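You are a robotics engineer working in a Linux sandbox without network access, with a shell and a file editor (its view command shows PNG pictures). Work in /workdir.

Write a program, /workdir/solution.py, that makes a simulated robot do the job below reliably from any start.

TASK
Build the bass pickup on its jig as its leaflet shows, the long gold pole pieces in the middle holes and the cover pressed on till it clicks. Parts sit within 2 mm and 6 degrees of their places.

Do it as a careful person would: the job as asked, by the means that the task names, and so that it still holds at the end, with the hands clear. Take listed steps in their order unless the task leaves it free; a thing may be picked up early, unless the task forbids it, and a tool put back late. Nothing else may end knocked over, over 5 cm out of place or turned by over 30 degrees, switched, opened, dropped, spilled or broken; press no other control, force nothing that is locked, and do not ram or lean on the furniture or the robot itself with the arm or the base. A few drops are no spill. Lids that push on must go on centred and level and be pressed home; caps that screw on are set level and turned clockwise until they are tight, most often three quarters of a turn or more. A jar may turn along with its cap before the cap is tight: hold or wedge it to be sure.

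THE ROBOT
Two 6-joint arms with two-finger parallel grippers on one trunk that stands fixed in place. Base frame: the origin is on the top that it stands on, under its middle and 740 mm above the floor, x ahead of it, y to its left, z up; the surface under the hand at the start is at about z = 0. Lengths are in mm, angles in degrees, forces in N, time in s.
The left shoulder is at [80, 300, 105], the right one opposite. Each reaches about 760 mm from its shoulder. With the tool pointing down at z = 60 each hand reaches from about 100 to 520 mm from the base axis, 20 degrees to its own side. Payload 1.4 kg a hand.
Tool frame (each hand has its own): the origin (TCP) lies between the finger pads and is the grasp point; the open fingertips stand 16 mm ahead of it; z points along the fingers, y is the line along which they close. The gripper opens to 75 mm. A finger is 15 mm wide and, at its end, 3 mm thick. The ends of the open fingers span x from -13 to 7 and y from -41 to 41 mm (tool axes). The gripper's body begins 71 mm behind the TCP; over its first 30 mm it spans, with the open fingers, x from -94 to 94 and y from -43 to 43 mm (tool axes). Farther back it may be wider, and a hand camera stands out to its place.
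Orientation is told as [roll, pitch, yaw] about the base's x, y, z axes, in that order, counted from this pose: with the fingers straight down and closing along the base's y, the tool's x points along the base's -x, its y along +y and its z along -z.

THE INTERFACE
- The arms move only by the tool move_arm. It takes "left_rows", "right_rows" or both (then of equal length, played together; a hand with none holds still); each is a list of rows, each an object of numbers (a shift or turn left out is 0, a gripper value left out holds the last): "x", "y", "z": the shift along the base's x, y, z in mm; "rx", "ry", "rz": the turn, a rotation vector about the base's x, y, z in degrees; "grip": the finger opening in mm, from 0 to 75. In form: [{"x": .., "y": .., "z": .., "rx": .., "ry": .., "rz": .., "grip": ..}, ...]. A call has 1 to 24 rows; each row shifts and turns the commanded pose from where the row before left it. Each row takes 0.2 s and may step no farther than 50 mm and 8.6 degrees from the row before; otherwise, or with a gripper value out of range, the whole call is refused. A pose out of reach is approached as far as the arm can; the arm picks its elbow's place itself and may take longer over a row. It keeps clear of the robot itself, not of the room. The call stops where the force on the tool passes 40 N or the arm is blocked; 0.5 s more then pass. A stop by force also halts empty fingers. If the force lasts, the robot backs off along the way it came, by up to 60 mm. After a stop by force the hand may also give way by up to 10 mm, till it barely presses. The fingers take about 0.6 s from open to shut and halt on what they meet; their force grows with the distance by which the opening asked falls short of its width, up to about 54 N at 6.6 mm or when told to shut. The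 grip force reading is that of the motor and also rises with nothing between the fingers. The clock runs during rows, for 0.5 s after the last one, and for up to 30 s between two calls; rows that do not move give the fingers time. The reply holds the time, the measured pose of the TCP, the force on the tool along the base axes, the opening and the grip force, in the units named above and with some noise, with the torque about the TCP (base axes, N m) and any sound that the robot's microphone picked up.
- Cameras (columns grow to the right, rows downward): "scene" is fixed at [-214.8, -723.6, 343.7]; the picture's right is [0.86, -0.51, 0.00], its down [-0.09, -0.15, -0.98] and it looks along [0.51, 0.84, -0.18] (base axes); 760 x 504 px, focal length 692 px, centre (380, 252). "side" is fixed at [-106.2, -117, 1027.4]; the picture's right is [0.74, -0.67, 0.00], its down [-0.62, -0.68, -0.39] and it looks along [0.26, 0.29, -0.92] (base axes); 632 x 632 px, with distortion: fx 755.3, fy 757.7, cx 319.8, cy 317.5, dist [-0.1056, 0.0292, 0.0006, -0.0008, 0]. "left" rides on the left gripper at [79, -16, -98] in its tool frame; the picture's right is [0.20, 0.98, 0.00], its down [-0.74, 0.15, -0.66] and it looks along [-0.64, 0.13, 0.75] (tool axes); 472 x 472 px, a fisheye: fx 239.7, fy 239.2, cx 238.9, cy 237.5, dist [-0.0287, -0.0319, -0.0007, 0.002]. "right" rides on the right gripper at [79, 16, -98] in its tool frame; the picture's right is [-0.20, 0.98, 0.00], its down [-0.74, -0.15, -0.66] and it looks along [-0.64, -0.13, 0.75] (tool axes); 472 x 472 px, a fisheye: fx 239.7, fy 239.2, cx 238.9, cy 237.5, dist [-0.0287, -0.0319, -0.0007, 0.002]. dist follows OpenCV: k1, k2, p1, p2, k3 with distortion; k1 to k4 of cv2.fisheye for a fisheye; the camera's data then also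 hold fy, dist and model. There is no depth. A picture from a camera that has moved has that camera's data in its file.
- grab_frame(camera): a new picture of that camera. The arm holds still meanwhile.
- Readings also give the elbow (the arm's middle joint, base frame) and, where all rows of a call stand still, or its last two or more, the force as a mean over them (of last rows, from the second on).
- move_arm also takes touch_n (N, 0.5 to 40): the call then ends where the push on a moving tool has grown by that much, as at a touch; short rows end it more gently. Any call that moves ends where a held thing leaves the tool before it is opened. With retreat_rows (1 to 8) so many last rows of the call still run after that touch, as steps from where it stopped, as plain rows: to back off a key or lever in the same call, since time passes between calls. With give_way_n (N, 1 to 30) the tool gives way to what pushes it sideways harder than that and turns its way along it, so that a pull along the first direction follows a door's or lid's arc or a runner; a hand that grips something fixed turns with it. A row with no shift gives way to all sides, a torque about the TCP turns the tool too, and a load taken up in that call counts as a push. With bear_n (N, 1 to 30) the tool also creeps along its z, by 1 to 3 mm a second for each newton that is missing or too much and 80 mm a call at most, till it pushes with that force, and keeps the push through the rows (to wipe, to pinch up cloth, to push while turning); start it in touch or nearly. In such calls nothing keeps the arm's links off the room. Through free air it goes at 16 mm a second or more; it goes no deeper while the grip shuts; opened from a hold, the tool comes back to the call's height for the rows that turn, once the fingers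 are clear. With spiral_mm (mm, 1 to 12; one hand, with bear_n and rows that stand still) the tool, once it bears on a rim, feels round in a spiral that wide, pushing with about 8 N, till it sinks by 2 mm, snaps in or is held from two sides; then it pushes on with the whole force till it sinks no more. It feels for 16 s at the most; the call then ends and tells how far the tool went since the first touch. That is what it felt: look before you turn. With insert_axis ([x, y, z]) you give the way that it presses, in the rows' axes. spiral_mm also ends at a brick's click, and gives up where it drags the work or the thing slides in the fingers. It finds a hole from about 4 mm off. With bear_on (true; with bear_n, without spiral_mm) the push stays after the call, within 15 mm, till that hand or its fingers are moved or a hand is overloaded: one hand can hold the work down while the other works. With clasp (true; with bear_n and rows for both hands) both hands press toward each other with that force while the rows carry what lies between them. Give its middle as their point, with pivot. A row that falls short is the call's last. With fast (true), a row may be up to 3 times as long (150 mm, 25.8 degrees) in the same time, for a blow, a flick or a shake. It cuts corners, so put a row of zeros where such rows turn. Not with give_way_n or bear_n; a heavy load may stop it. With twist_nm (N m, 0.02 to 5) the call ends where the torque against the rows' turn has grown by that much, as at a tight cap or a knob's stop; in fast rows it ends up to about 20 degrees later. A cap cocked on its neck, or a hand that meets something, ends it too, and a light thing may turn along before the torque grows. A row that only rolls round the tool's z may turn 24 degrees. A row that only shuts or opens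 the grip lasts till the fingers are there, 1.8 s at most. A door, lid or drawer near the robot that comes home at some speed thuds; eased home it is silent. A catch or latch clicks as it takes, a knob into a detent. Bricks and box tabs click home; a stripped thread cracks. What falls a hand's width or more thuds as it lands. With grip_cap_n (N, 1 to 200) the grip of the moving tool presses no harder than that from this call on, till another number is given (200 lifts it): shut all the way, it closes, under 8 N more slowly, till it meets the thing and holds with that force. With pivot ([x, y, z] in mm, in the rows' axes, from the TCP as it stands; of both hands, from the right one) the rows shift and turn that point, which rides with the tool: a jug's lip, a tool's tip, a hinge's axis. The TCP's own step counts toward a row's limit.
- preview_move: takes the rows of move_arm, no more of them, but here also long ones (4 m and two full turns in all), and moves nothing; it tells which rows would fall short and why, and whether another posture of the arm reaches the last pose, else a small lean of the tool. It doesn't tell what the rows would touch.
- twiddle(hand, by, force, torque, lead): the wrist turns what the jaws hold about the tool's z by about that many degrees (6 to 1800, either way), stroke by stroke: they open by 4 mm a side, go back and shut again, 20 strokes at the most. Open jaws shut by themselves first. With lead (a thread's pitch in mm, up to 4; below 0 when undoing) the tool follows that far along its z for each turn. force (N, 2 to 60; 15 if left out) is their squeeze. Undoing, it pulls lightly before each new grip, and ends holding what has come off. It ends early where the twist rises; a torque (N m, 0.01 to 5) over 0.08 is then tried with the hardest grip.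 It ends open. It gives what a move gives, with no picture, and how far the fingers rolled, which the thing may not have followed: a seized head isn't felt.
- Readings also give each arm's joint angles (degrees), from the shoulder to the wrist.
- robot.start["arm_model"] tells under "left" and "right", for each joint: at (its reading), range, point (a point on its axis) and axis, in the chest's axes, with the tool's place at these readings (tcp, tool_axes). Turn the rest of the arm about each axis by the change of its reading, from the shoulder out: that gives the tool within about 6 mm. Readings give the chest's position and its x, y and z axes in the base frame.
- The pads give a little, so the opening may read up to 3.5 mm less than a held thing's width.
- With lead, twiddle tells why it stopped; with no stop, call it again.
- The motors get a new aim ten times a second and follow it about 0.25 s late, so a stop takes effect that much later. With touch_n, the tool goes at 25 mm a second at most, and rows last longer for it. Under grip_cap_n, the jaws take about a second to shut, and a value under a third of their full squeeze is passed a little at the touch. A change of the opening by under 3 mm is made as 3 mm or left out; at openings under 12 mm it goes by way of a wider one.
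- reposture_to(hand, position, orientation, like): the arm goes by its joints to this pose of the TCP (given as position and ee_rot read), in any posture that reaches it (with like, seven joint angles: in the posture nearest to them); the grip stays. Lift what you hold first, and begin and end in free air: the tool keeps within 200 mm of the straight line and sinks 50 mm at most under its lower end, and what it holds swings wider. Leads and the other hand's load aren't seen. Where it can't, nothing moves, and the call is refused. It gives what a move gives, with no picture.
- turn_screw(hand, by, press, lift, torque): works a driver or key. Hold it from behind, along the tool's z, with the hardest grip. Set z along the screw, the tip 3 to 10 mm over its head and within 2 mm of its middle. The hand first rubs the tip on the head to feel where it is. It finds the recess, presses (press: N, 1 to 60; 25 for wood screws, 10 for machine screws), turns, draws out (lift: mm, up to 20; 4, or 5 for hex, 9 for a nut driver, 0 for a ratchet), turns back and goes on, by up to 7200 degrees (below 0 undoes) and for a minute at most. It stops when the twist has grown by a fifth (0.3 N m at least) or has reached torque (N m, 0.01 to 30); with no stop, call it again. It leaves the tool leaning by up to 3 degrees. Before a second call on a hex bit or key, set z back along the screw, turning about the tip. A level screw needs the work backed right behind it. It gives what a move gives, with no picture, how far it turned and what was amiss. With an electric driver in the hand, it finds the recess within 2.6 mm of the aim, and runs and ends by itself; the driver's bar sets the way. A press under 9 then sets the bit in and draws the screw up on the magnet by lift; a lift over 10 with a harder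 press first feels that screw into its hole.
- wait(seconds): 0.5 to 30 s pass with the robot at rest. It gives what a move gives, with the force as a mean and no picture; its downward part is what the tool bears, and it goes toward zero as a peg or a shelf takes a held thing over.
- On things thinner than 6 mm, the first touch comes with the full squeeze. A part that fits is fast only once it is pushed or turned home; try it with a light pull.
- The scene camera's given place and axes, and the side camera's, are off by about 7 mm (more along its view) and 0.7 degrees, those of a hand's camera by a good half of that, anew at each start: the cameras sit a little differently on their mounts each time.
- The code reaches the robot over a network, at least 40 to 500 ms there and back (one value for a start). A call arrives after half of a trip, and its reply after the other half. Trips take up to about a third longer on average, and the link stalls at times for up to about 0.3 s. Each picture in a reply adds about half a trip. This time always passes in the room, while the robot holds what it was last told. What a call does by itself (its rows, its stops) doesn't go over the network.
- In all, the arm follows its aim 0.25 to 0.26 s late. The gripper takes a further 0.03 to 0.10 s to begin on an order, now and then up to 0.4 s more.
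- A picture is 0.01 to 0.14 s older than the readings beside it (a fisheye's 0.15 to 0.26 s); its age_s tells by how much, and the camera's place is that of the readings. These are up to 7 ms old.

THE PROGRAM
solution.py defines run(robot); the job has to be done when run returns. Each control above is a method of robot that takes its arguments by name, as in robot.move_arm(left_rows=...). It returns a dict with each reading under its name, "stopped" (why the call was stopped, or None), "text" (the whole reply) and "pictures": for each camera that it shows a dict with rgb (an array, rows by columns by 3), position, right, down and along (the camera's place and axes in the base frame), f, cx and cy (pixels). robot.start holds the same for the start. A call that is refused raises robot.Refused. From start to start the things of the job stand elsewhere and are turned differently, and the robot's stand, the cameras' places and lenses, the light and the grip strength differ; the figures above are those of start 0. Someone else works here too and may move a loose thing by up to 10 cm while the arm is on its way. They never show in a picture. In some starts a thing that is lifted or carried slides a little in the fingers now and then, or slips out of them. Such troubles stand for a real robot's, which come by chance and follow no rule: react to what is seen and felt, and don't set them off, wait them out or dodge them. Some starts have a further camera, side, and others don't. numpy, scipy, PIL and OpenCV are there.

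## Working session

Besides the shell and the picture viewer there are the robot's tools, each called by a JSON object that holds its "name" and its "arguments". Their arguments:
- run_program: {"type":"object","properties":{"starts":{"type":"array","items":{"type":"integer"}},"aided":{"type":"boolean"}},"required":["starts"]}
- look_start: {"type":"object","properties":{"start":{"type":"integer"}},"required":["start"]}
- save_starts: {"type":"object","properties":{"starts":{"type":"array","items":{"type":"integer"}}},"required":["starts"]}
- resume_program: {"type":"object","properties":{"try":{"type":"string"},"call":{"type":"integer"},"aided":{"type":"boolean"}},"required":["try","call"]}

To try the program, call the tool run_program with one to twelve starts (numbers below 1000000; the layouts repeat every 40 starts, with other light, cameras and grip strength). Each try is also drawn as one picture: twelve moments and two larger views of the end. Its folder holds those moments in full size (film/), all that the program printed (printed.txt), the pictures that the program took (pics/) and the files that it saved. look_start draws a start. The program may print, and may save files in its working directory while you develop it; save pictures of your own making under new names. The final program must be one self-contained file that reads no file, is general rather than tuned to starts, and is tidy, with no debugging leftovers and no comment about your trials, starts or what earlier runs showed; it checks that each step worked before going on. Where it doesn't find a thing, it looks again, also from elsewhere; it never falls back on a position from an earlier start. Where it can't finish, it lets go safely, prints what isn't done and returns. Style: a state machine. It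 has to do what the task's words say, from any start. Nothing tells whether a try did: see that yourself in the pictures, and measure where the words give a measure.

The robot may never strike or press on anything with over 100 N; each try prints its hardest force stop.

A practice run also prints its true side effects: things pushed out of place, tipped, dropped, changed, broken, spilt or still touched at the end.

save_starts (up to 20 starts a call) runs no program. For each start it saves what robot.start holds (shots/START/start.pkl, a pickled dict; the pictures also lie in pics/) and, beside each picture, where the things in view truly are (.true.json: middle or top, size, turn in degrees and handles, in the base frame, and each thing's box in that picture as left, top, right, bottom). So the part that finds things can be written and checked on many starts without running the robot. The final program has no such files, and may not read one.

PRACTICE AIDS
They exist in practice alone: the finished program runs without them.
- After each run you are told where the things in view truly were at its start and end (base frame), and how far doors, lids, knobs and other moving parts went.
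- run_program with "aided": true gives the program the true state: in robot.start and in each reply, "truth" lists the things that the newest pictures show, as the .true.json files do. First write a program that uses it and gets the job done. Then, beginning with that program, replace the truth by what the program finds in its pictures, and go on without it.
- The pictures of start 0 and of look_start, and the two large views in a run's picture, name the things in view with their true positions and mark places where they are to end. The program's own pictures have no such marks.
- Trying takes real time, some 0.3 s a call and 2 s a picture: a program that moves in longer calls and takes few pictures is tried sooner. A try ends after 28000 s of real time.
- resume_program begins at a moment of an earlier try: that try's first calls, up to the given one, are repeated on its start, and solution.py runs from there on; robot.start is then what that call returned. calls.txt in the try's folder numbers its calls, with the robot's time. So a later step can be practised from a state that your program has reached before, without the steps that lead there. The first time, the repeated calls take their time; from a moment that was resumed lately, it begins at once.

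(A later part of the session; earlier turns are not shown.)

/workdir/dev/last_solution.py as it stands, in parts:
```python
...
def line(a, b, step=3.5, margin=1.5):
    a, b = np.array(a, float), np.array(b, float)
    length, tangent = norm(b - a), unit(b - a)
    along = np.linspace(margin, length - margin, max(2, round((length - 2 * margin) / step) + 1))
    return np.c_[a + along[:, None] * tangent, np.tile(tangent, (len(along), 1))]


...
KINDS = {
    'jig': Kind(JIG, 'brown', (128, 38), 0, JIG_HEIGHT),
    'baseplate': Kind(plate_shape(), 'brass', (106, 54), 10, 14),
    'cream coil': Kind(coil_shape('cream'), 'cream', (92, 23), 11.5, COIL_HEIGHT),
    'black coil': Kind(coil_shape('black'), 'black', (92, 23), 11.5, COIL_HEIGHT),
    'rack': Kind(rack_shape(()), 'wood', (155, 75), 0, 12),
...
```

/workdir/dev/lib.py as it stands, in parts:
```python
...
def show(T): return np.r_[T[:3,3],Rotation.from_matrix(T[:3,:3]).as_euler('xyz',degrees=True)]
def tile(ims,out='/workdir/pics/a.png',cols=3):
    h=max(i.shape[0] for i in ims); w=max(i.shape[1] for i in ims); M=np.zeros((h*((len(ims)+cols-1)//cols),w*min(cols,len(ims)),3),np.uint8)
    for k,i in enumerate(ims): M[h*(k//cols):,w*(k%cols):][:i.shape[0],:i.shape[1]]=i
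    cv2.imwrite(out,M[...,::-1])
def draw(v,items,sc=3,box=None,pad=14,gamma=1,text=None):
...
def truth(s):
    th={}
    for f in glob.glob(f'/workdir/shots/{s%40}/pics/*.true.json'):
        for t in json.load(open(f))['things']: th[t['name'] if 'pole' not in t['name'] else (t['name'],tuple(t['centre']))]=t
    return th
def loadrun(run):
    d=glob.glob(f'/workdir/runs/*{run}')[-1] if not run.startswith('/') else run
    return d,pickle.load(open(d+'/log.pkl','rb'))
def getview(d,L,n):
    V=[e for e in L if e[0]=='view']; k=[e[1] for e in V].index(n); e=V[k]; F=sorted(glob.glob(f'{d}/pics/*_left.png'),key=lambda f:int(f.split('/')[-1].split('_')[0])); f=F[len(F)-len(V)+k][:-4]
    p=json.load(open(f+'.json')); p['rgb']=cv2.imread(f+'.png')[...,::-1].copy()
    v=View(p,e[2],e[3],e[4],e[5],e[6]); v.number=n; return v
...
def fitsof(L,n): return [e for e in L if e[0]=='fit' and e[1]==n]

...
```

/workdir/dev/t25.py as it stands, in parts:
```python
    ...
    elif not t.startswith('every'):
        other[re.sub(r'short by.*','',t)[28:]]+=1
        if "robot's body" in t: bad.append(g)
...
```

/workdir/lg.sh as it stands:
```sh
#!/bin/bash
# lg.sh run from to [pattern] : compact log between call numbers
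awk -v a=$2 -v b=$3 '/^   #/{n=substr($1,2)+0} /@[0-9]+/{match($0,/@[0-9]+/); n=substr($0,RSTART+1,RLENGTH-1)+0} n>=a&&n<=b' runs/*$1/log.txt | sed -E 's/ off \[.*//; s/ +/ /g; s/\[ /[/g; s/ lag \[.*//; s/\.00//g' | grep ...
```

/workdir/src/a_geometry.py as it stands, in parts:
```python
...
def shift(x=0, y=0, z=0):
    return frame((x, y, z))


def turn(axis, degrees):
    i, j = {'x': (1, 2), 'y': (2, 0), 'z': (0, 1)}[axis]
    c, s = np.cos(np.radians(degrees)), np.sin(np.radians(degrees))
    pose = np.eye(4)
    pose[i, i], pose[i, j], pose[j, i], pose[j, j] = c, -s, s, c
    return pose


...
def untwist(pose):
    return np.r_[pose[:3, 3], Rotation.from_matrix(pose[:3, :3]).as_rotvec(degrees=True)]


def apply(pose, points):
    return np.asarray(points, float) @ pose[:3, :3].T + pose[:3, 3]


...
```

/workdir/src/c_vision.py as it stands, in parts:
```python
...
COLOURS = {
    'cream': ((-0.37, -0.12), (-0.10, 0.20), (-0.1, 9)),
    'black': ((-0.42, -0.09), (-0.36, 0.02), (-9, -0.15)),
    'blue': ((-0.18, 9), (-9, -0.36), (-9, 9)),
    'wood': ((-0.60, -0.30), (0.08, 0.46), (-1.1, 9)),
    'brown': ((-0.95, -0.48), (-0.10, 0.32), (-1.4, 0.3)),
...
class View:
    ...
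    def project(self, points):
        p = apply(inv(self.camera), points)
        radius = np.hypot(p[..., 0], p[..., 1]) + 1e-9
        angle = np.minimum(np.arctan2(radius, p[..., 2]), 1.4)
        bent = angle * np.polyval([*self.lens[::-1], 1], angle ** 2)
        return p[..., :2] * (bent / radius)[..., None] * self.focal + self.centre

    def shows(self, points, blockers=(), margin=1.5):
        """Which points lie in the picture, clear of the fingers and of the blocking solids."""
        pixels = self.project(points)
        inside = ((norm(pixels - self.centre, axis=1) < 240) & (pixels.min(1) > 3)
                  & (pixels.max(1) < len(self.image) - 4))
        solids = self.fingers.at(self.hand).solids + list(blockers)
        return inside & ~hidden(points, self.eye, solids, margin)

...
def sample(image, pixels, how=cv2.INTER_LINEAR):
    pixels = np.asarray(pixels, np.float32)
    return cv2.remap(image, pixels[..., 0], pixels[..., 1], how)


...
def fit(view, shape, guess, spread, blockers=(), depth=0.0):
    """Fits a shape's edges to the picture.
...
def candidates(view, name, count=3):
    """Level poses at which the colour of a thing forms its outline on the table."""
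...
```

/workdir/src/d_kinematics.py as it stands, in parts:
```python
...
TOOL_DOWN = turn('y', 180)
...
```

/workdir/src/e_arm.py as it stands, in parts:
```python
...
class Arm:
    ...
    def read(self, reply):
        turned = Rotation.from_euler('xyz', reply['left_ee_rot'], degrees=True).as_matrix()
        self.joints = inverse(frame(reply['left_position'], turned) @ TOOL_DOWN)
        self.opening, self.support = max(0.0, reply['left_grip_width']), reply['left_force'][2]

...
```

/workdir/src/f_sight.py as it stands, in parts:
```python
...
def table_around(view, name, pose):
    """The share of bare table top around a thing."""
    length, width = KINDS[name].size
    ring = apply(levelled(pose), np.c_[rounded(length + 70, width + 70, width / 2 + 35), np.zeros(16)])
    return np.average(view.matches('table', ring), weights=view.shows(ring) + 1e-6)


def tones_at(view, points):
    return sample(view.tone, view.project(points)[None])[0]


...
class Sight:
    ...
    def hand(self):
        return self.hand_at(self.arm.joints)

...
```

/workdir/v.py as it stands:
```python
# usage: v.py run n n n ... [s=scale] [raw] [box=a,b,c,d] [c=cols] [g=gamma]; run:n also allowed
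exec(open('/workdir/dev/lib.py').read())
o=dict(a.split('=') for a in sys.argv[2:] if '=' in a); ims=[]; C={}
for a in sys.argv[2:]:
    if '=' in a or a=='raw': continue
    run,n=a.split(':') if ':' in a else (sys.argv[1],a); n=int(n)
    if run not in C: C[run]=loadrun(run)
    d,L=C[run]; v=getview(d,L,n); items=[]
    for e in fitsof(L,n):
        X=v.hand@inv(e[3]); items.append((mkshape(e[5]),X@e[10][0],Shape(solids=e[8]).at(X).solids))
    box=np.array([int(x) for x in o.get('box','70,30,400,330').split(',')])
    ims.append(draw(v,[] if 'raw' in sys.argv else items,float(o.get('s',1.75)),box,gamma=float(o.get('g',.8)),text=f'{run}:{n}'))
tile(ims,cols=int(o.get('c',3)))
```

View /workdir/pics/a.png

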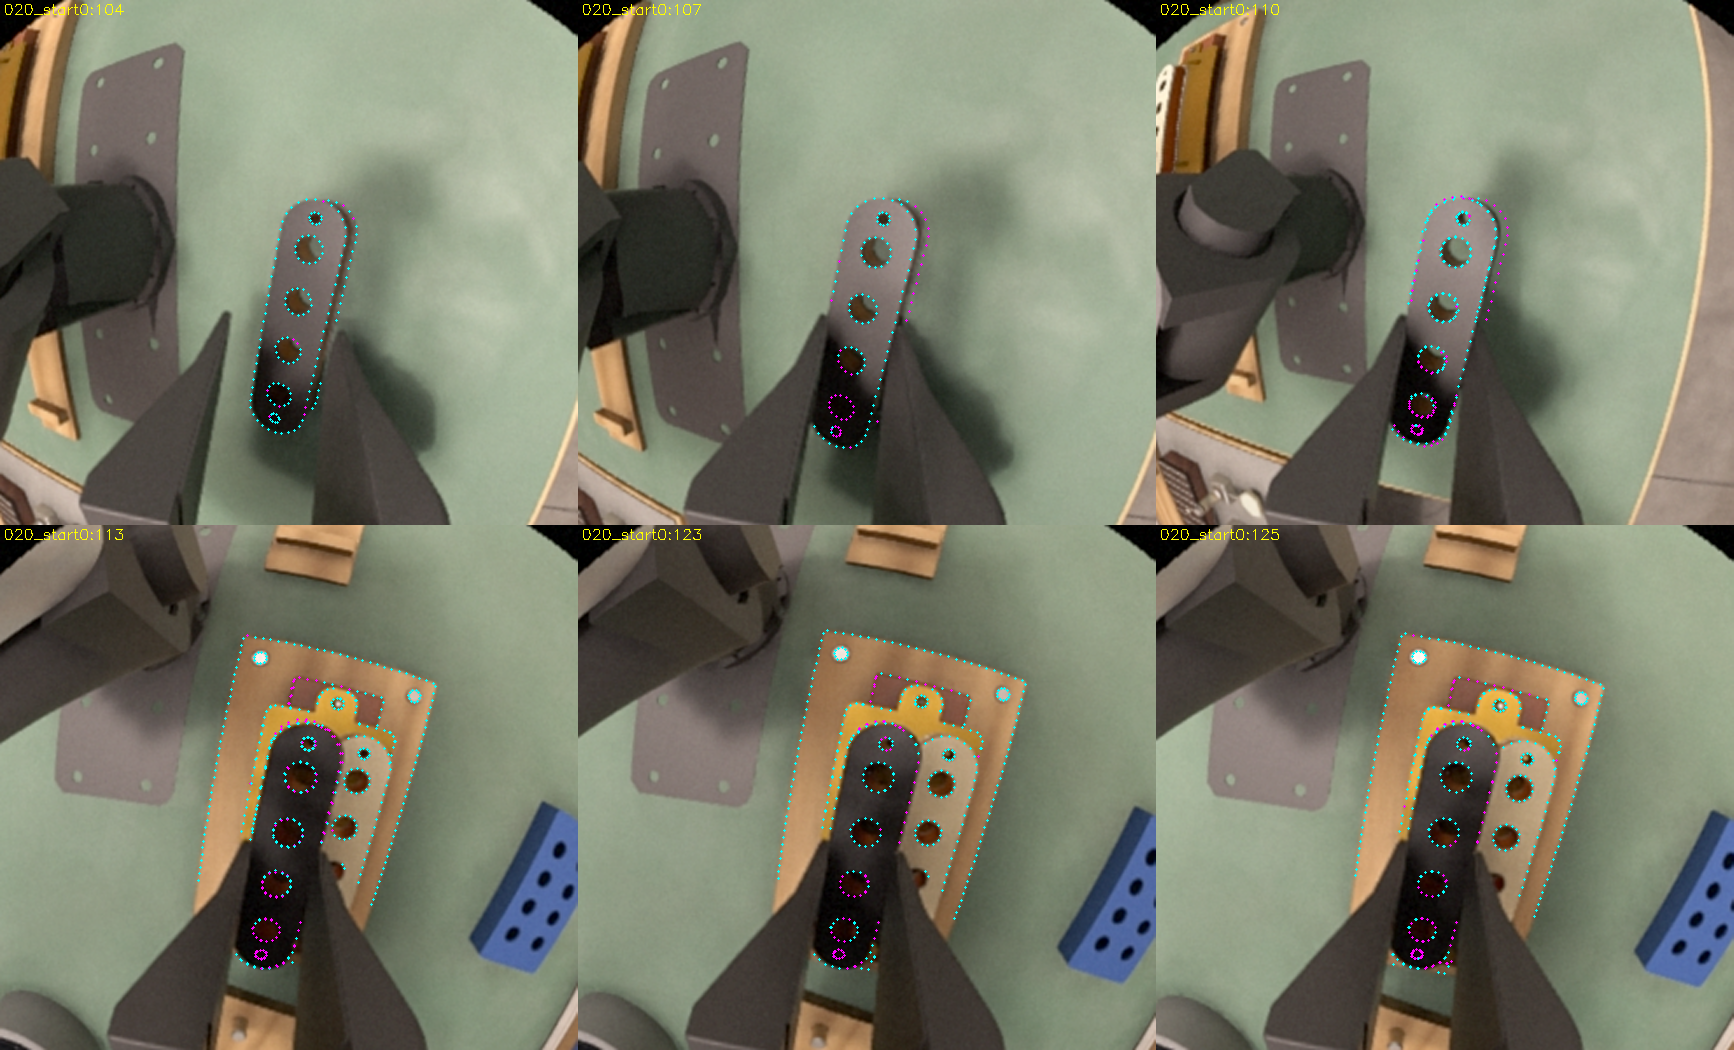

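```bash
cd /workdir && cat dev/lib.py | head -60; cat > dev/t30.py <<'E'
exec(open('/workdir/dev/lib.py').read())
d,L=loadrun('020_start0')
sh=KINDS['black coil'].shape; ims=[]
for n in (107,110,113,123):
    v=getview(d,L,n); e=fitsof(L,n)[0]; X=v.hand@inv(e[3]); p=X@e[10][0]
    print(n,'held',np.round(untwist(inv(v.hand@TOOL_DOWN)@p),1))
    res=[]
    for r in range(-36,37,6):
        g=p@shift(z=16)@turn('x',r)@shift(z=-16)
        f=fit(v,sh,g,(1.5,1.5,2,3,2,1)); res.append((f.support,r,f.pose))
        h=inv(v.hand@TOOL_DOWN)@f.pose
    res.sort(key=lambda a:-a[0])
    for s,r,q in res[:3]:
        h=inv(v.hand)@q; print('  ',r,round(s,2),np.round(h[:3,3],1),'roll',round(np.degrees(np.arcsin(h[1,2])),1),'y',np.round(h[:3,1],2))
    ims.append(draw(v,[(sh,res[0][2],())],3,np.array([150,120,300,310]),gamma=.5,text=str(n)))
tile(ims,cols=4)
E
python dev/t30.py
```

```text
import glob,pickle,json,time,sys,os
for _f in sorted(glob.glob('/workdir/src/[a-y]_*.py')): exec(compile(open(_f).read(),_f,'exec'))
np.set_printoptions(precision=2,suppress=True,linewidth=190,floatmode='fixed',sign=' ')
def campose(p): return frame(p['position'],Rotation.from_matrix(np.array([p['right'],p['down'],p['along']]).T).as_matrix())
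M0=frame((79.4,-16.4,-97.7),Rotation.from_euler('xyz',[-41.05,0,78.3],degrees=True).as_matrix())
def show(T): return np.r_[T[:3,3],Rotation.from_matrix(T[:3,:3]).as_euler('xyz',degrees=True)]
def tile(ims,out='/workdir/pics/a.png',cols=3):
    h=max(i.shape[0] for i in ims); w=max(i.shape[1] for i in ims); M=np.zeros((h*((len(ims)+cols-1)//cols),w*min(cols,len(ims)),3),np.uint8)
    for k,i in enumerate(ims): M[h*(k//cols):,w*(k%cols):][:i.shape[0],:i.shape[1]]=i
    cv2.imwrite(out,M[...,::-1])
def draw(v,items,sc=3,box=None,pad=14,gamma=1,text=None):
    P=[]
    for it in items:
        shape,pose=it[:2]; e=visible_parts(v,shape,pose,it[2] if len(it)>2 else ())[0]
        if len(e)==0: continue
        px,n=image_edges(v,pose,e); off,ok=v.nearest_edges(px,n,1.5); P.append((px,ok&(abs(off)<.7)))
    if box is None:
        A=np.vstack([p for p,o in P]); box=np.r_[np.maximum(A.min(0)-pad,0),np.minimum(A.max(0)+pad,472)].astype(int)
    im=(255*(v.image[box[1]:box[3],box[0]:box[2]]/255)**gamma).astype(np.uint8)
    im=cv2.resize(im,None,fx=sc,fy=sc,interpolation=cv2.INTER_CUBIC)
    for px,ok in P:
        for p,o in zip((px-box[:2]+.5)*sc-.5,ok): cv2.circle(im,(int(round(p[0])),int(round(p[1]))),1,(0,255,255) if o else (255,0,255),-1)
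    if text: cv2.putText(im,text,(3,14),0,.5,(255,255,0),1)
    return im
def truth(s):
    th={}
    for f in glob.glob(f'/workdir/shots/{s%40}/pics/*.true.json'):
        for t in json.load(open(f))['things']: th[t['name'] if 'pole' not in t['name'] else (t['name'],tuple(t['centre']))]=t
    return th
def loadrun(run):
    d=glob.glob(f'/workdir/runs/*{run}')[-1] if not run.startswith('/') else run
    return d,pickle.load(open(d+'/log.pkl','rb'))
def getview(d,L,n):
    V=[e for e in L if e[0]=='view']; k=[e[1] for e in V].index(n); e=V[k]; F=sorted(glob.glob(f'{d}/pics/*_left.png'),key=lambda f:int(f.split('/')[-1].split('_')[0])); f=F[len(F)-len(V)+k][:-4]
    p=json.load(open(f+'.json')); p['rgb']=cv2.imread(f+'.png')[...,::-1].copy()
    v=View(p,e[2],e[3],e[4],e[5],e[6]); v.number=n; return v
def mkshape(dd): s=Shape(); s.__dict__.update(dd); return s
def fitsof(L,n): return [e for e in L if e[0]=='fit' and e[1]==n]

if os.path.exists('/workdir/pics/a.png'): os.remove('/workdir/pics/a.png')

CAMERA_MOUNT=M0
107 held [  0.70   5.20 -26.60  24.40 -15.20   2.00]
   0 0.76 [-0.90  4.10 27.20] roll -20.4 y [ 0.07  0.94 -0.34]
   -6 0.76 [-0.90  3.90 27.30] roll -19.7 y [ 0.06  0.94 -0.33]
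   -12 0.7 [-1.50  1.60 28.40] roll -10.7 y [ 0.02  0.98 -0.19]
110 held [  0.40   5.70 -27.20  23.70 -14.50   2.00]
   -12 0.78 [-1.40  2.40 29.10] roll -11.1 y [ 0.03  0.98 -0.19]
   -6 0.78 [-1.10  3.60 28.40] roll -16.0 y [ 0.05  0.96 -0.27]
   -18 0.77 [-1.50  1.20 29.40] roll -6.3 y [ 0.01  0.99 -0.11]
113 held [  1.70   0.30 -29.80   2.60 -15.70  -0.80]
   12 0.63 [-1.30  3.10 28.70] roll -13.9 y [ 0.04  0.97 -0.24]
   18 0.59 [-1.30  4.00 28.60] roll -17.5 y [ 0.06  0.95 -0.30]
   6 0.59 [-1.40  2.00 29.00] roll -9.5 y [ 0.02  0.99 -0.17]
123 held [  1.50   0.30 -29.70   2.70 -15.10  -0.80]
   12 0.69 [-1.30  3.20 28.90] roll -13.6 y [ 0.04  0.97 -0.23]
   18 0.64 [-1.20  4.20 28.60] roll -17.8 y [ 0.06  0.95 -0.30]
   6 0.61 [-1.40  2.10 29.20] roll -9.5 y [ 0.02  0.99 -0.17]
```

View /workdir/pics/a.png

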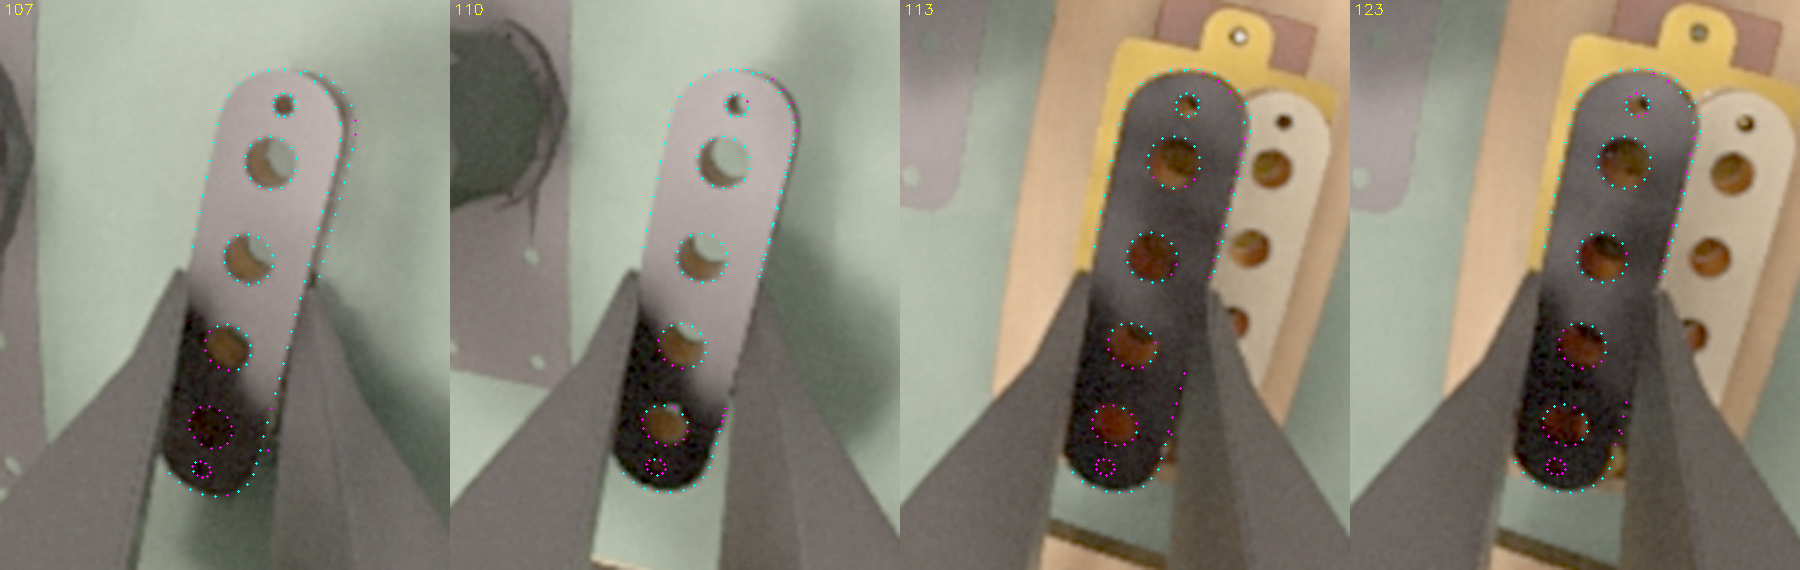

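```bash
cd /workdir && ./lg.sh 020_start29 40 72 "STATE|RETRY|arrive|detect|move" | cut -c1-110 | tail -42; echo; ./lg.sh 020_start39 70 125 "STATE|RETRY|arrive|detect|move|best|error|sight_s|sight_h" | cut -c1-200 | head -70
```

```text
 #47 t112 move n9 [88.9, 128.8, 169.8] F [2.7, 0.2, 2.9] g 74.8 0.0 
 arrive q [80 -20 110 80 90 0] miss [0.38 -0.11 -0.17 -0.02 0.09 0.47]
 detect@48 rack [183.25 30.69 2.89 -0.35 0.55 28.33] sup 0.95 col 1 seen 0.95 d338
 detect@48 cover [269.31 200.61 -1.82 0.47 0.22 92.45] sup 1 col 1 seen 1 d332
 #49 t120 move n24 [189.8, 430.6, 173.4] F [0.2, -3.2, -2.6] g 74.8 0.0 
 #50 t123 move n14 [143.2, 476.5, 175.2] F [-2.2, 0.9, 4.1] g 74.8 0.1 
 arrive q [-65 -15 105 80 90 0] miss [0.04 -0.11 0.20 -0.19 -0.14 0.34]
 detect@51 black coil [270.13 436.08 -2.46 1.57 -0.71 117.59] sup 0.96 col 1 seen 1 d307
 #52 t130 move n22 [-27.4, 451.7, 170.0] F [-2.7, -1.3, 3.0] g 74.8 0.0 
 arrive q [-120 -20 110 80 90 0] miss [0.24 0.57 -0.65 0.17 0.21 0.04]
 #54 t137 move n24 [234.9, 297.5, 169.4] F [-2.3, 1.3, -3.6] g 74.8 0.1 
 #55 t142 move n22 [402.8, 174.8, 171.3] F [-0.3, 1.1, 2.9] g 74.8 0.0 
 arrive q [20 25 62 85 90 0] miss [0.05 0.54 -0.40 -0.04 0.02 0.15]
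 detect@56 cover [269.45 202.61 -1.97 1.89 -0.36 92.58] sup 1 col 1 seen 0.79 d263
 #57 t149 move n24 [-58.5, 160.2, 174.0] F [0.0, -3.7, 4.2] g 74.8 0.0 
 #58 t153 move n14 [-90.9, 211.7, 169.9] F [0.1, -2.5, 3.6] g 74.8 0.0 
 arrive q [150 -20 110 80 90 0] miss [-0.32 0.43 -0.53 0.10 -0.02 -0.12]
RETRY 1 the cream coil was not found
STATE search 1
 #60 t160 move n24 [215.5, 210.8, 170.5] F [-3.0, 0.2, -3.0] g 74.8 0.0 
 #61 t163 move n12 [243.7, 234.4, 175.2] F [0.4, 2.4, 3.2] g 74.8 0.1 
 arrive q [20 -15 105 80 90 0] miss [-0.32 -0.12 0.20 -0.19 -0.06 -0.32]
 detect@62 black coil [272.10 435.11 1.32 1.32 0.10 117.44] sup 0.97 col 1 seen 1 d339
 detect@62 rack [183.08 34.79 -0.45 0.21 -0.04 28.36] sup 0.97 col 0.96 seen 0.97 d341
 detect@62 cover [269.50 201.78 -1.29 0.17 0.31 92.38] sup 1 col 1 seen 1 d292
 #63 t170 move n23 [195.5, 65.7, 163.2] F [0.9, 0.4, 3.8] g 74.8 0.2 
 arrive q [60 5 90 80 90 0] miss [-0.16 0.46 -0.49 0.23 -0.20 -0.06]
 detect@64 rack [183.44 32.80 2.35 -0.11 0.50 28.23] sup 1 col 1 seen 1 d277
 detect@64 cover [269.72 201.30 -1.30 0.20 0.02 92.61] sup 0.98 col 1 seen 1 d296
 #65 t177 move n24 [297.6, 413.9, 173.2] F [-1.8, -1.8, -0.4] g 74.8 0.1 
 #66 t179 move n7 [302.5, 415.2, 163.7] F [-0.7, 1.6, 3.7] g 74.8 0.0 
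 arrive q [-25 5 90 80 90 0] miss [-0.30 -0.38 0.28 -0.10 0.06 -0.49]
 detect@67 black coil [271.89 436.37 0.21 0.67 -0.03 117.62] sup 0.98 col 1 seen 1 d269
 detect@67 cover [268.34 203.27 -3.83 0.17 -0.55 92.43] sup 1 col 1 seen 0.40 d307
 #68 t187 move n24 [91.2, 130.6, 176.9] F [1.3, -2.8, -0.4] g 74.8 0.0 
 #69 t189 move n9 [90.5, 128.5, 167.0] F [2.7, 1.4, 3.6] g 74.8 0.0 
 arrive q [80 -20 110 80 90 0] miss [0.08 0.05 0.39 -0.53 0.27 0.37]
 detect@70 rack [182.59 33.75 2.15 0.11 0.50 28.35] sup 0.96 col 1 seen 0.95 d336
 detect@70 cover [268.84 202.84 -1.39 0.49 -0.13 92.68] sup 1 col 1 seen 1 d329
 #71 t196 move n24 [189.3, 429.2, 172.1] F [-0.7, -3.4, -4.4] g 74.8 0.1 
 #72 t200 move n14 [142.4, 477.4, 176.9] F [-2.2, 0.2, 3.4] g 74.8 0.0 
 arrive q [-65 -15 105 80 90 0] miss [-0.34 0.35 -0.53 0.38 -0.31 -0.04]

 #70 t133 move n24 [77.1, 49.9, 105.6] F [1.1, 5.6, -2.8] g 74.7 0.0 left hand out of reach, approached as far as the arm can: row 8 (row 8: the arm would meet the robot'
 #71 t134 move n2 [76.9, 49.7, 105.7] F [2.0, 5.6, -2.3] g 74.7 0.1 
 arrive q [102 27 75 71 92 -2] miss [-12.04 -27.02 34.10 -5.01 0.74 -9.79]
 #73 t136 move n24 [65.7, 38.7, 109.3] F [1.4, 6.6, -3.4] g 74.7 0.0 left hand out of reach, approached as far as the arm can: row 2 (row 2: the arm would meet the robot'
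 #74 t137 move n1 [65.2, 38.6, 109.3] F [1.8, 5.4, -3.9] g 74.7 0.0 
 arrive q [98 23 80 73 97 63] miss [-6.67 -21.80 26.35 -6.38 -3.63 -65.96]
RETRY 2 the black coil was not where it had been seen
STATE search 2
 #76 t143 move n24 [239.6, 227.4, 185.4] F [1.0, 2.5, 3.4] g 74.7 0.1 
 #77 t144 move n2 [240.0, 227.5, 185.3] F [0.7, 2.6, 3.7] g 74.7 0.0 
 arrive q [20 -15 105 80 90 0] miss [1.03 -1.22 -1.37 0.87 -0.77 1.10]
 detect@78 rack [173.06 17.87 -0.76 0.15 0.03 25.91] sup 0.98 col 0.96 seen 1 d353
 detect@78 cover [234.35 203.42 -1.39 0.23 -0.05 87.96] sup 1 col 1 seen 1 d293
 #79 t151 move n23 [194.5, 66.8, 163.0] F [1.6, 0.5, 4.8] g 74.7 0.1 
 arrive q [60 5 90 80 90 0] miss [0.03 -0.15 0.19 -0.15 -0.01 -0.07]
 detect@80 rack [175.78 16.08 2.71 -0.26 0.21 25.88] sup 0.99 col 1 seen 1 d288
 detect@80 cover [236.78 202.31 0.16 -0.07 0.25 87.98] sup 0.99 col 1 seen 1 d290
 #81 t158 move n24 [301.3, 414.4, 172.4] F [-2.4, -2.7, -2.5] g 74.7 0.1 
 #82 t160 move n7 [304.2, 414.5, 162.5] F [-0.9, 1.7, 3.2] g 74.7 0.1 
 arrive q [-25 5 90 80 90 0] miss [-0.15 0.23 -0.07 0.04 0.02 0.25]
 detect@83 cover [231.05 204.46 -2.69 0.14 -0.26 88.19] sup 1 col 1 seen 0.35 d299
 #84 t167 move n24 [92.9, 130.5, 178.5] F [-1.8, -2.4, -2.3] g 74.7 0.0 
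 #85 t169 move n9 [90.8, 130.3, 169.9] F [1.4, 0.0, 3.3] g 74.7 0.1 
 arrive q [80 -20 110 80 90 0] miss [-0.43 -0.16 -0.16 0.22 -0.31 -0.62]
 detect@86 rack [175.74 15.24 1.71 0.35 0.45 26.11] sup 0.95 col 1 seen 0.88 d356
 detect@86 cover [236.97 201.74 -0.30 0.20 0.01 88.03] sup 1 col 1 seen 1 d321
 #87 t176 move n24 [189.1, 420.2, 171.6] F [-1.2, -1.2, -3.7] g 74.7 0.0 
 #88 t179 move n14 [141.5, 475.2, 176.4] F [-1.6, 0.2, 4.0] g 74.7 0.0 
 arrive q [-65 -15 105 80 90 0] miss [0.10 -0.44 0.16 0.19 0.24 0.20]
 #90 t185 move n22 [-26.4, 450.0, 169.6] F [-1.6, -1.3, 4.0] g 74.7 0.0 
 arrive q [-120 -20 110 80 90 0] miss [0.06 0.13 -0.27 0.24 -0.01 -0.04]
 detect@91 black coil [-66.02 302.27 2.55 0.14 0.26 -2.33] sup 0.83 col 1 seen 1 d288
STATE inspect 2
 #92 t192 move n24 [226.7, 241.6, 143.3] F [3.1, 0.8, 3.4] g 74.7 0.0 
 #93 t197 move n24 [-108.9, 228.8, 108.9] F [1.0, -1.0, 1.3] g 74.7 0.0 
 #94 t200 move n10 [-111.4, 229.0, 106.7] F [0.4, -1.4, 2.5] g 74.7 0.1 
 arrive q [160 -16 121 67 92 -3] miss [0.01 -0.29 0.69 -0.25 0.12 0.20]
 #96 t205 move n20 [-110.2, 228.8, 108.7] F [0.4, -1.7, 2.3] g 74.7 0.1 
 arrive q [151 -19 123 71 96 59] miss [0.49 -0.08 -0.07 -0.01 0.41 0.06]
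 detect@97 black coil [-62.49 301.27 1.33 0.18 0.46 -2.50] sup 0.95 col 1 seen 1 d208
STATE approach 2
 >choose_plan best (26.8, array([33.39, 4.35, 25.16, -163.94, -4.81, 178.62]))
 #99 t214 move n24 [-106.5, 287.3, 51.5] F [-0.1, -2.2, 2.1] g 35.7 0.1 
 #100 t215 move n3 [-106.6, 287.8, 48.3] F [0.2, -1.4, 3.5] g 35.7 0.0 
 arrive q [169 -5 129 63 78 -18] miss [-0.04 0.44 -0.21 0.18 0.13 0.15]
 fit@101 sight_source d [1.51 0.21 0.79 1.20 0.16 -0.32] sup 0.99 col 0.77 seen 1
 >approach error [0.95 2.80 9.39 1.29 -0.92 0.90]
 #102 t218 move n10 [-104.9, 287.8, 38.4] F [-0.1, -1.9, 2.0] g 35.7 0.1 
 arrive q [167 -5 131 60 77 -20] miss [-0.21 -0.10 0.13 -0.12 -0.42 -0.23]
 fit@103 sight_source d [-0.12 0.89 -0.25 1.58 0.41 0.03] sup 0.99 col 0.80 seen 1
 >approach error [0.34 0.64 -0.12 1.17 -0.13 0.17]
STATE take 2
 #104 t221 move n7 [-107.0, 286.5, 26.1] F [-2.6, -2.6, 5.1] g 35.7 0.0 
 #105 t222 move n2 [-107.0, 286.8, 26.0] F [-0.3, -3.6, 8.0] g 23.6 59.9 
 fit@106 sight_source d [0.40 -1.27 0.45 0.09 -0.11 0.05] sup 0.97 col 0.78 seen 0.95
 #107 t225 move n7 [-109.2, 286.0, 40.9] F [-0.8, -1.0, -4.3] g 23.2 59.8 
STATE align 2
 #108 t227 move n6 [-111.1, 285.9, 94.5] F [0.9, -0.8, -4.8] g 23.2 59.9 
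 fit@109 sight_held d [-0.16 0.35 -0.15 0.05 0.43 -0.13] sup 0.96 col 0.74 seen 0.95
 fit@109 sight_held d [-0.15 -0.18 -0.47 3.46 0.46 0.30] sup 0.94 col 0.74 seen 0.95
 #110 t232 move n24 [92.3, 174.9, 105.3] F [2.5, -3.0, 0.2] g 22.4 60.2 stopped in row 24 (left hand): the arm was blocked; the commanded pose is now the measured one the
 arrive q [57 -7 123 73 82 -38] miss [3.47 -3.32 -0.03 9.21 -11.24 6.34]
RETRY 2 the arm was stopped (stopped in row 24 (left hand): the arm was blocked; the commanded pose is now the measured one)
STATE recover 2
STATE align 2
 fit@111 sight_held d [-0.80 -0.39 -0.64 0.28 0.74 -0.28] sup 0.20 col 0.92 seen 0.96
 fit@111 sight_held d [-1.46 -2.16 -2.39 9.30 -1.83 2.10] sup 0.22 col 1 seen 0.96
RETRY 2 the black coil was not seen in the fingers
STATE recover 2
STATE align 2
```

```bash
cd /workdir && grep -m1 "#110 " runs/020_start39/log.txt | cut -c1-420; ./lg.sh 020_start39 1 69 "detect.*black" | cut -c1-120;  python v.py 020_start29 53 59 020_start39:72 020_start39:95 020_start39:109 020_start39:111 raw s=1.25 box=0,0,472,472 c=3
```

```text
   #110 t232 move n24  [92.3, 174.9, 105.3] F [2.5, -3.0, 0.2] g 22.4 60.2 stopped in row 24 (left hand): the arm was blocked; the commanded pose is now the measured one the left upper arm leant on something, up to 52 N | hardest press of base, trunk or arm so far: 48 N | stops so far: 1 | stopped in row 24 (left hand): the arm was blocked; the commanded pose is now the measured one
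 detect@8 black coil [-10.33 -63.63 5.62 -0.29 -0.73 88.47] sup 0.65 col 0.95 seen 0.84 d366
```

View /workdir/pics/a.png

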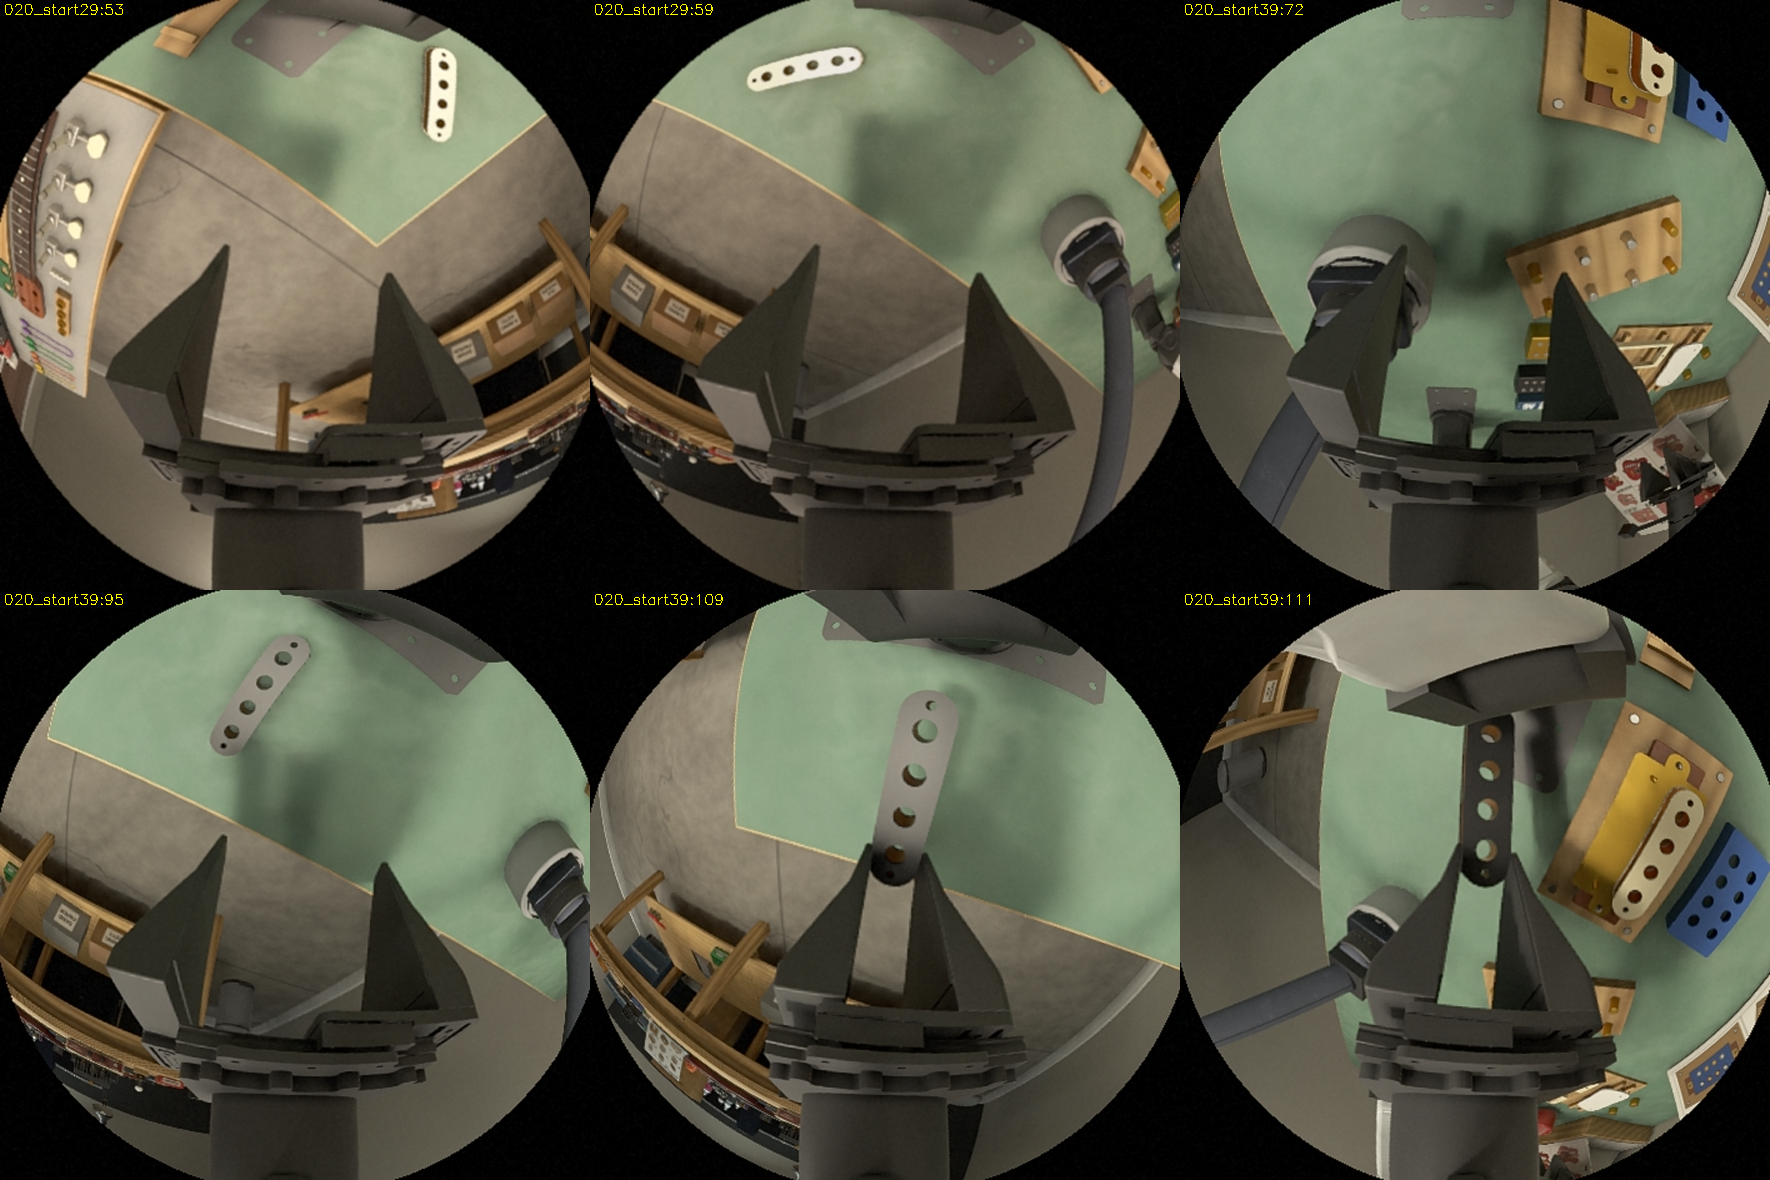

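```bash
cd /workdir && grep "preview" runs/020_start18/log.txt | sed -E 's/^ +#[0-9]+ //; s/short by.*//' | sort | uniq -c | sort -rn | head -5; ./lg.sh 020_start18 40 52 "detect|arrive|STATE" | cut -c1-120; cat > dev/t31.py <<'E'
exec(open('/workdir/dev/lib.py').read())
for run,n,name in (('020_start29',53,'cream coil'),('020_start29',59,'cream coil'),('020_start39',95,'black coil')):
    d,L=loadrun(run); v=getview(d,L,n)
    t=truth(int(run.split('start')[1]))[name]; 
    C=candidates(v,name); print(run,n,'cands',[show(c)[[0,1,5]] for c in C],'table',v.table_tone)
    g=shift(t['centre'][0]-10,t['centre'][1])@turn('z',t['yaw'])
    f=fit(v,KINDS[name].shape,g,(8,8,2,2,2,5),depth=5); print('  fit',show(f.pose),f[1:4],'around',table_around(v,name,f.pose))
    pts=apply(f.pose,KINDS[name].shape.spots[0][1]); print(tones_at(v,pts)[::3], sample(v.image,v.project(pts)[None])[0][::3])
E
python dev/t31.py
```

```text
    601 preview left hand would fall short: row 1, 2 (row 1: the arm would meet the robot's body; 
    299 preview left hand would fall short: row 2 (row 2: the arm would meet the robot's body; 
      1 preview every row is in reach
020_start29 53 cands [array([ 101.87,  780.62,   90.00]), array([ 101.87,  823.12,   90.00]), array([ 149.37,  700.62,   90.00])] table [ 0.11  0.27  5.06]
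  fit [-68.76 321.25   3.89  -0.79   0.37 -46.41] (np.float64(1.0), np.float32(0.28011256), np.float64(1.0)) around 0.9090906603503394
[[-0.13 -0.11  0.46]
 [-0.12 -0.13  0.47]
 [-0.13 -0.12  0.47]
 [-0.13 -0.12  0.48]] [[ 251.47  245.68  209.40]
 [ 251.48  247.31  213.80]
 [ 252.79  248.16  212.31]
 [ 255.00  250.03  214.84]]
020_start29 59 cands [array([-159.05,  273.96,   90.00]), array([-159.05,  308.96,   90.00]), array([-159.05,  406.46,   90.00])] table [ 0.11  0.28  4.85]
  fit [-65.89 319.47   3.48  -0.14   0.33 -46.72] (np.float64(1.0), np.float32(0.105328344), np.float64(1.0)) around 1.0
[[-0.14 -0.11  0.60]
 [-0.14 -0.13  0.60]
 [-0.13 -0.23  0.60]
 [-0.13 -0.23  0.60]] [[ 235.19  228.21  192.02]
 [ 235.48  228.02  195.00]
 [ 232.06  227.12  216.12]
 [ 233.82  227.94  215.97]]
020_start39 95 cands [array([-182.02, -134.47,   90.00]), array([-182.02,  -99.47,   81.00]), array([  22.98,  248.03,   90.00])] table [ 0.17  0.26  4.96]
  fit [-61.52 299.68   1.24  -0.69   0.44  -2.69] (np.float64(0.9939024390243902), np.float32(0.39477512), np.float64(1.0)) around 0.875
[[-0.22 -0.16 -0.41]
 [-0.23 -0.16 -0.15]
 [-0.21 -0.16 -0.04]
 [-0.22 -0.16 -0.12]] [[  92.94   87.96   79.79]
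 [ 124.16  117.03  104.53]
 [ 137.17  131.67  118.17]
 [ 126.30  120.09  107.89]]
```

```bash
cd /workdir && nproc && cat > dev/tones.py <<'E'
exec(open('/workdir/dev/lib.py').read())
from multiprocessing import Pool
import re as _re
def job(d):
    s=int(d.split('start')[1]); out=[]
    try: L=pickle.load(open(d+'/log.pkl','rb'))
    except Exception: return out
    log=open(d+'/log.txt').read().split('\n'); th=truth(s)
    # call number at which each step's take begins
    taken={}; n=0
    for l in log:
        m=_re.match(r' +#(\d+)',l)
        if m: n=int(m.group(1))
        m=_re.match(r'STATE take (\d+)',l)
        if m: taken.setdefault(int(m.group(1)),n)
    names={'cream coil':('cream coil',1),'black coil':('black coil',2),'cover':('blue pickup cover',11)}
    V=[e for e in L if e[0]=='view']
    for e in V[1:]:
        n=e[1]
        if n>taken.get(2,10**9): break
        v=getview(d,L,n)
        for name,(tn,k) in names.items():
            if n>taken.get(k,10**9) or tn not in th: continue
            t=th[tn]; g=shift(t['centre'][0]-6,t['centre'][1])@turn('z',t['yaw'])
            pts=apply(g,KINDS[name].shape.spots[0][1])
            if v.shows(pts).mean()<.8 or norm(g[:3,3]-v.eye)>380: continue
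            f=fit(v,KINDS[name].shape,g,(9,9,2,2,2,4),depth=8)
            if f.support>.8 and f.seen>.7:
                pts=apply(f.pose,KINDS[name].shape.spots[0][1]); pts=pts[v.shows(pts)]
                out.append((os.path.basename(d),n,name,float(f.colour),tones_at(v,pts),v.table_tone,sample(v.image,v.project(pts)[None])[0]))
    return out
if __name__=='__main__':
    D=sorted(glob.glob('/workdir/runs/016_*')+glob.glob('/workdir/runs/020_*')+glob.glob('/workdir/runs/015_*'))
    with Pool(4) as p: R=sum(p.map(job,D),[])
    pickle.dump(R,open('/workdir/dev/tones.pkl','wb')); print(len(R))
E
time python dev/tones.py; cat > dev/t32.py <<'E'
exec(open('/workdir/dev/lib.py').read())
R=pickle.load(open('/workdir/dev/tones.pkl','rb'))
W=600; ims=[]
for a,b,lo,hi in ((1,2,(-.6,-2.5),(.4,1.2)),(0,2,(-.7,-2.5),(.3,1.2)),(0,1,(-.7,-.6),(.3,.4))):
    im=np.full((W,W,3),255,np.uint8); P=lambda x,y:(int((x-lo[0])/(hi[0]-lo[0])*W),int(W-(y-lo[1])/(hi[1]-lo[1])*W))
    for g in np.arange(-2.5,1.3,.1):
        cv2.line(im,P(g,lo[1]),P(g,hi[1]),(0,0,0) if abs(g)<.01 else (225,225,225),1)
        if b!=2 or round(g*10)%5==0: cv2.line(im,P(lo[0],g),P(hi[0],g),(0,0,0) if abs(g)<.01 else (225,225,225),1)
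    for r in R:
        if r[2]=='cover': continue
        for t in r[4]: cv2.circle(im,P(t[a],t[b]),1,(230,120,0) if 'cream' in r[2] else (0,0,160),-1)
    for c in ('cream','black'):
        B=np.clip(COLOURS[c],-3,3); cv2.rectangle(im,P(B[a][0],B[b][0]),P(B[a][1],B[b][1]),(0,160,0),1)
    ims.append(im)
tile(ims)
for name in ('cream coil','black coil','cover'):
    c=np.array([r[3] for r in R if r[2]==name]); print(name,len(c),(c<.55).mean())
E
python dev/t32.py
```

```text
2
1203
cream coil 273 0.07692307692307693
black coil 447 0.008948545861297539
cover 483 0.0
real	2m13.313s
user	4m21.092s
sys	0m2.099s
```

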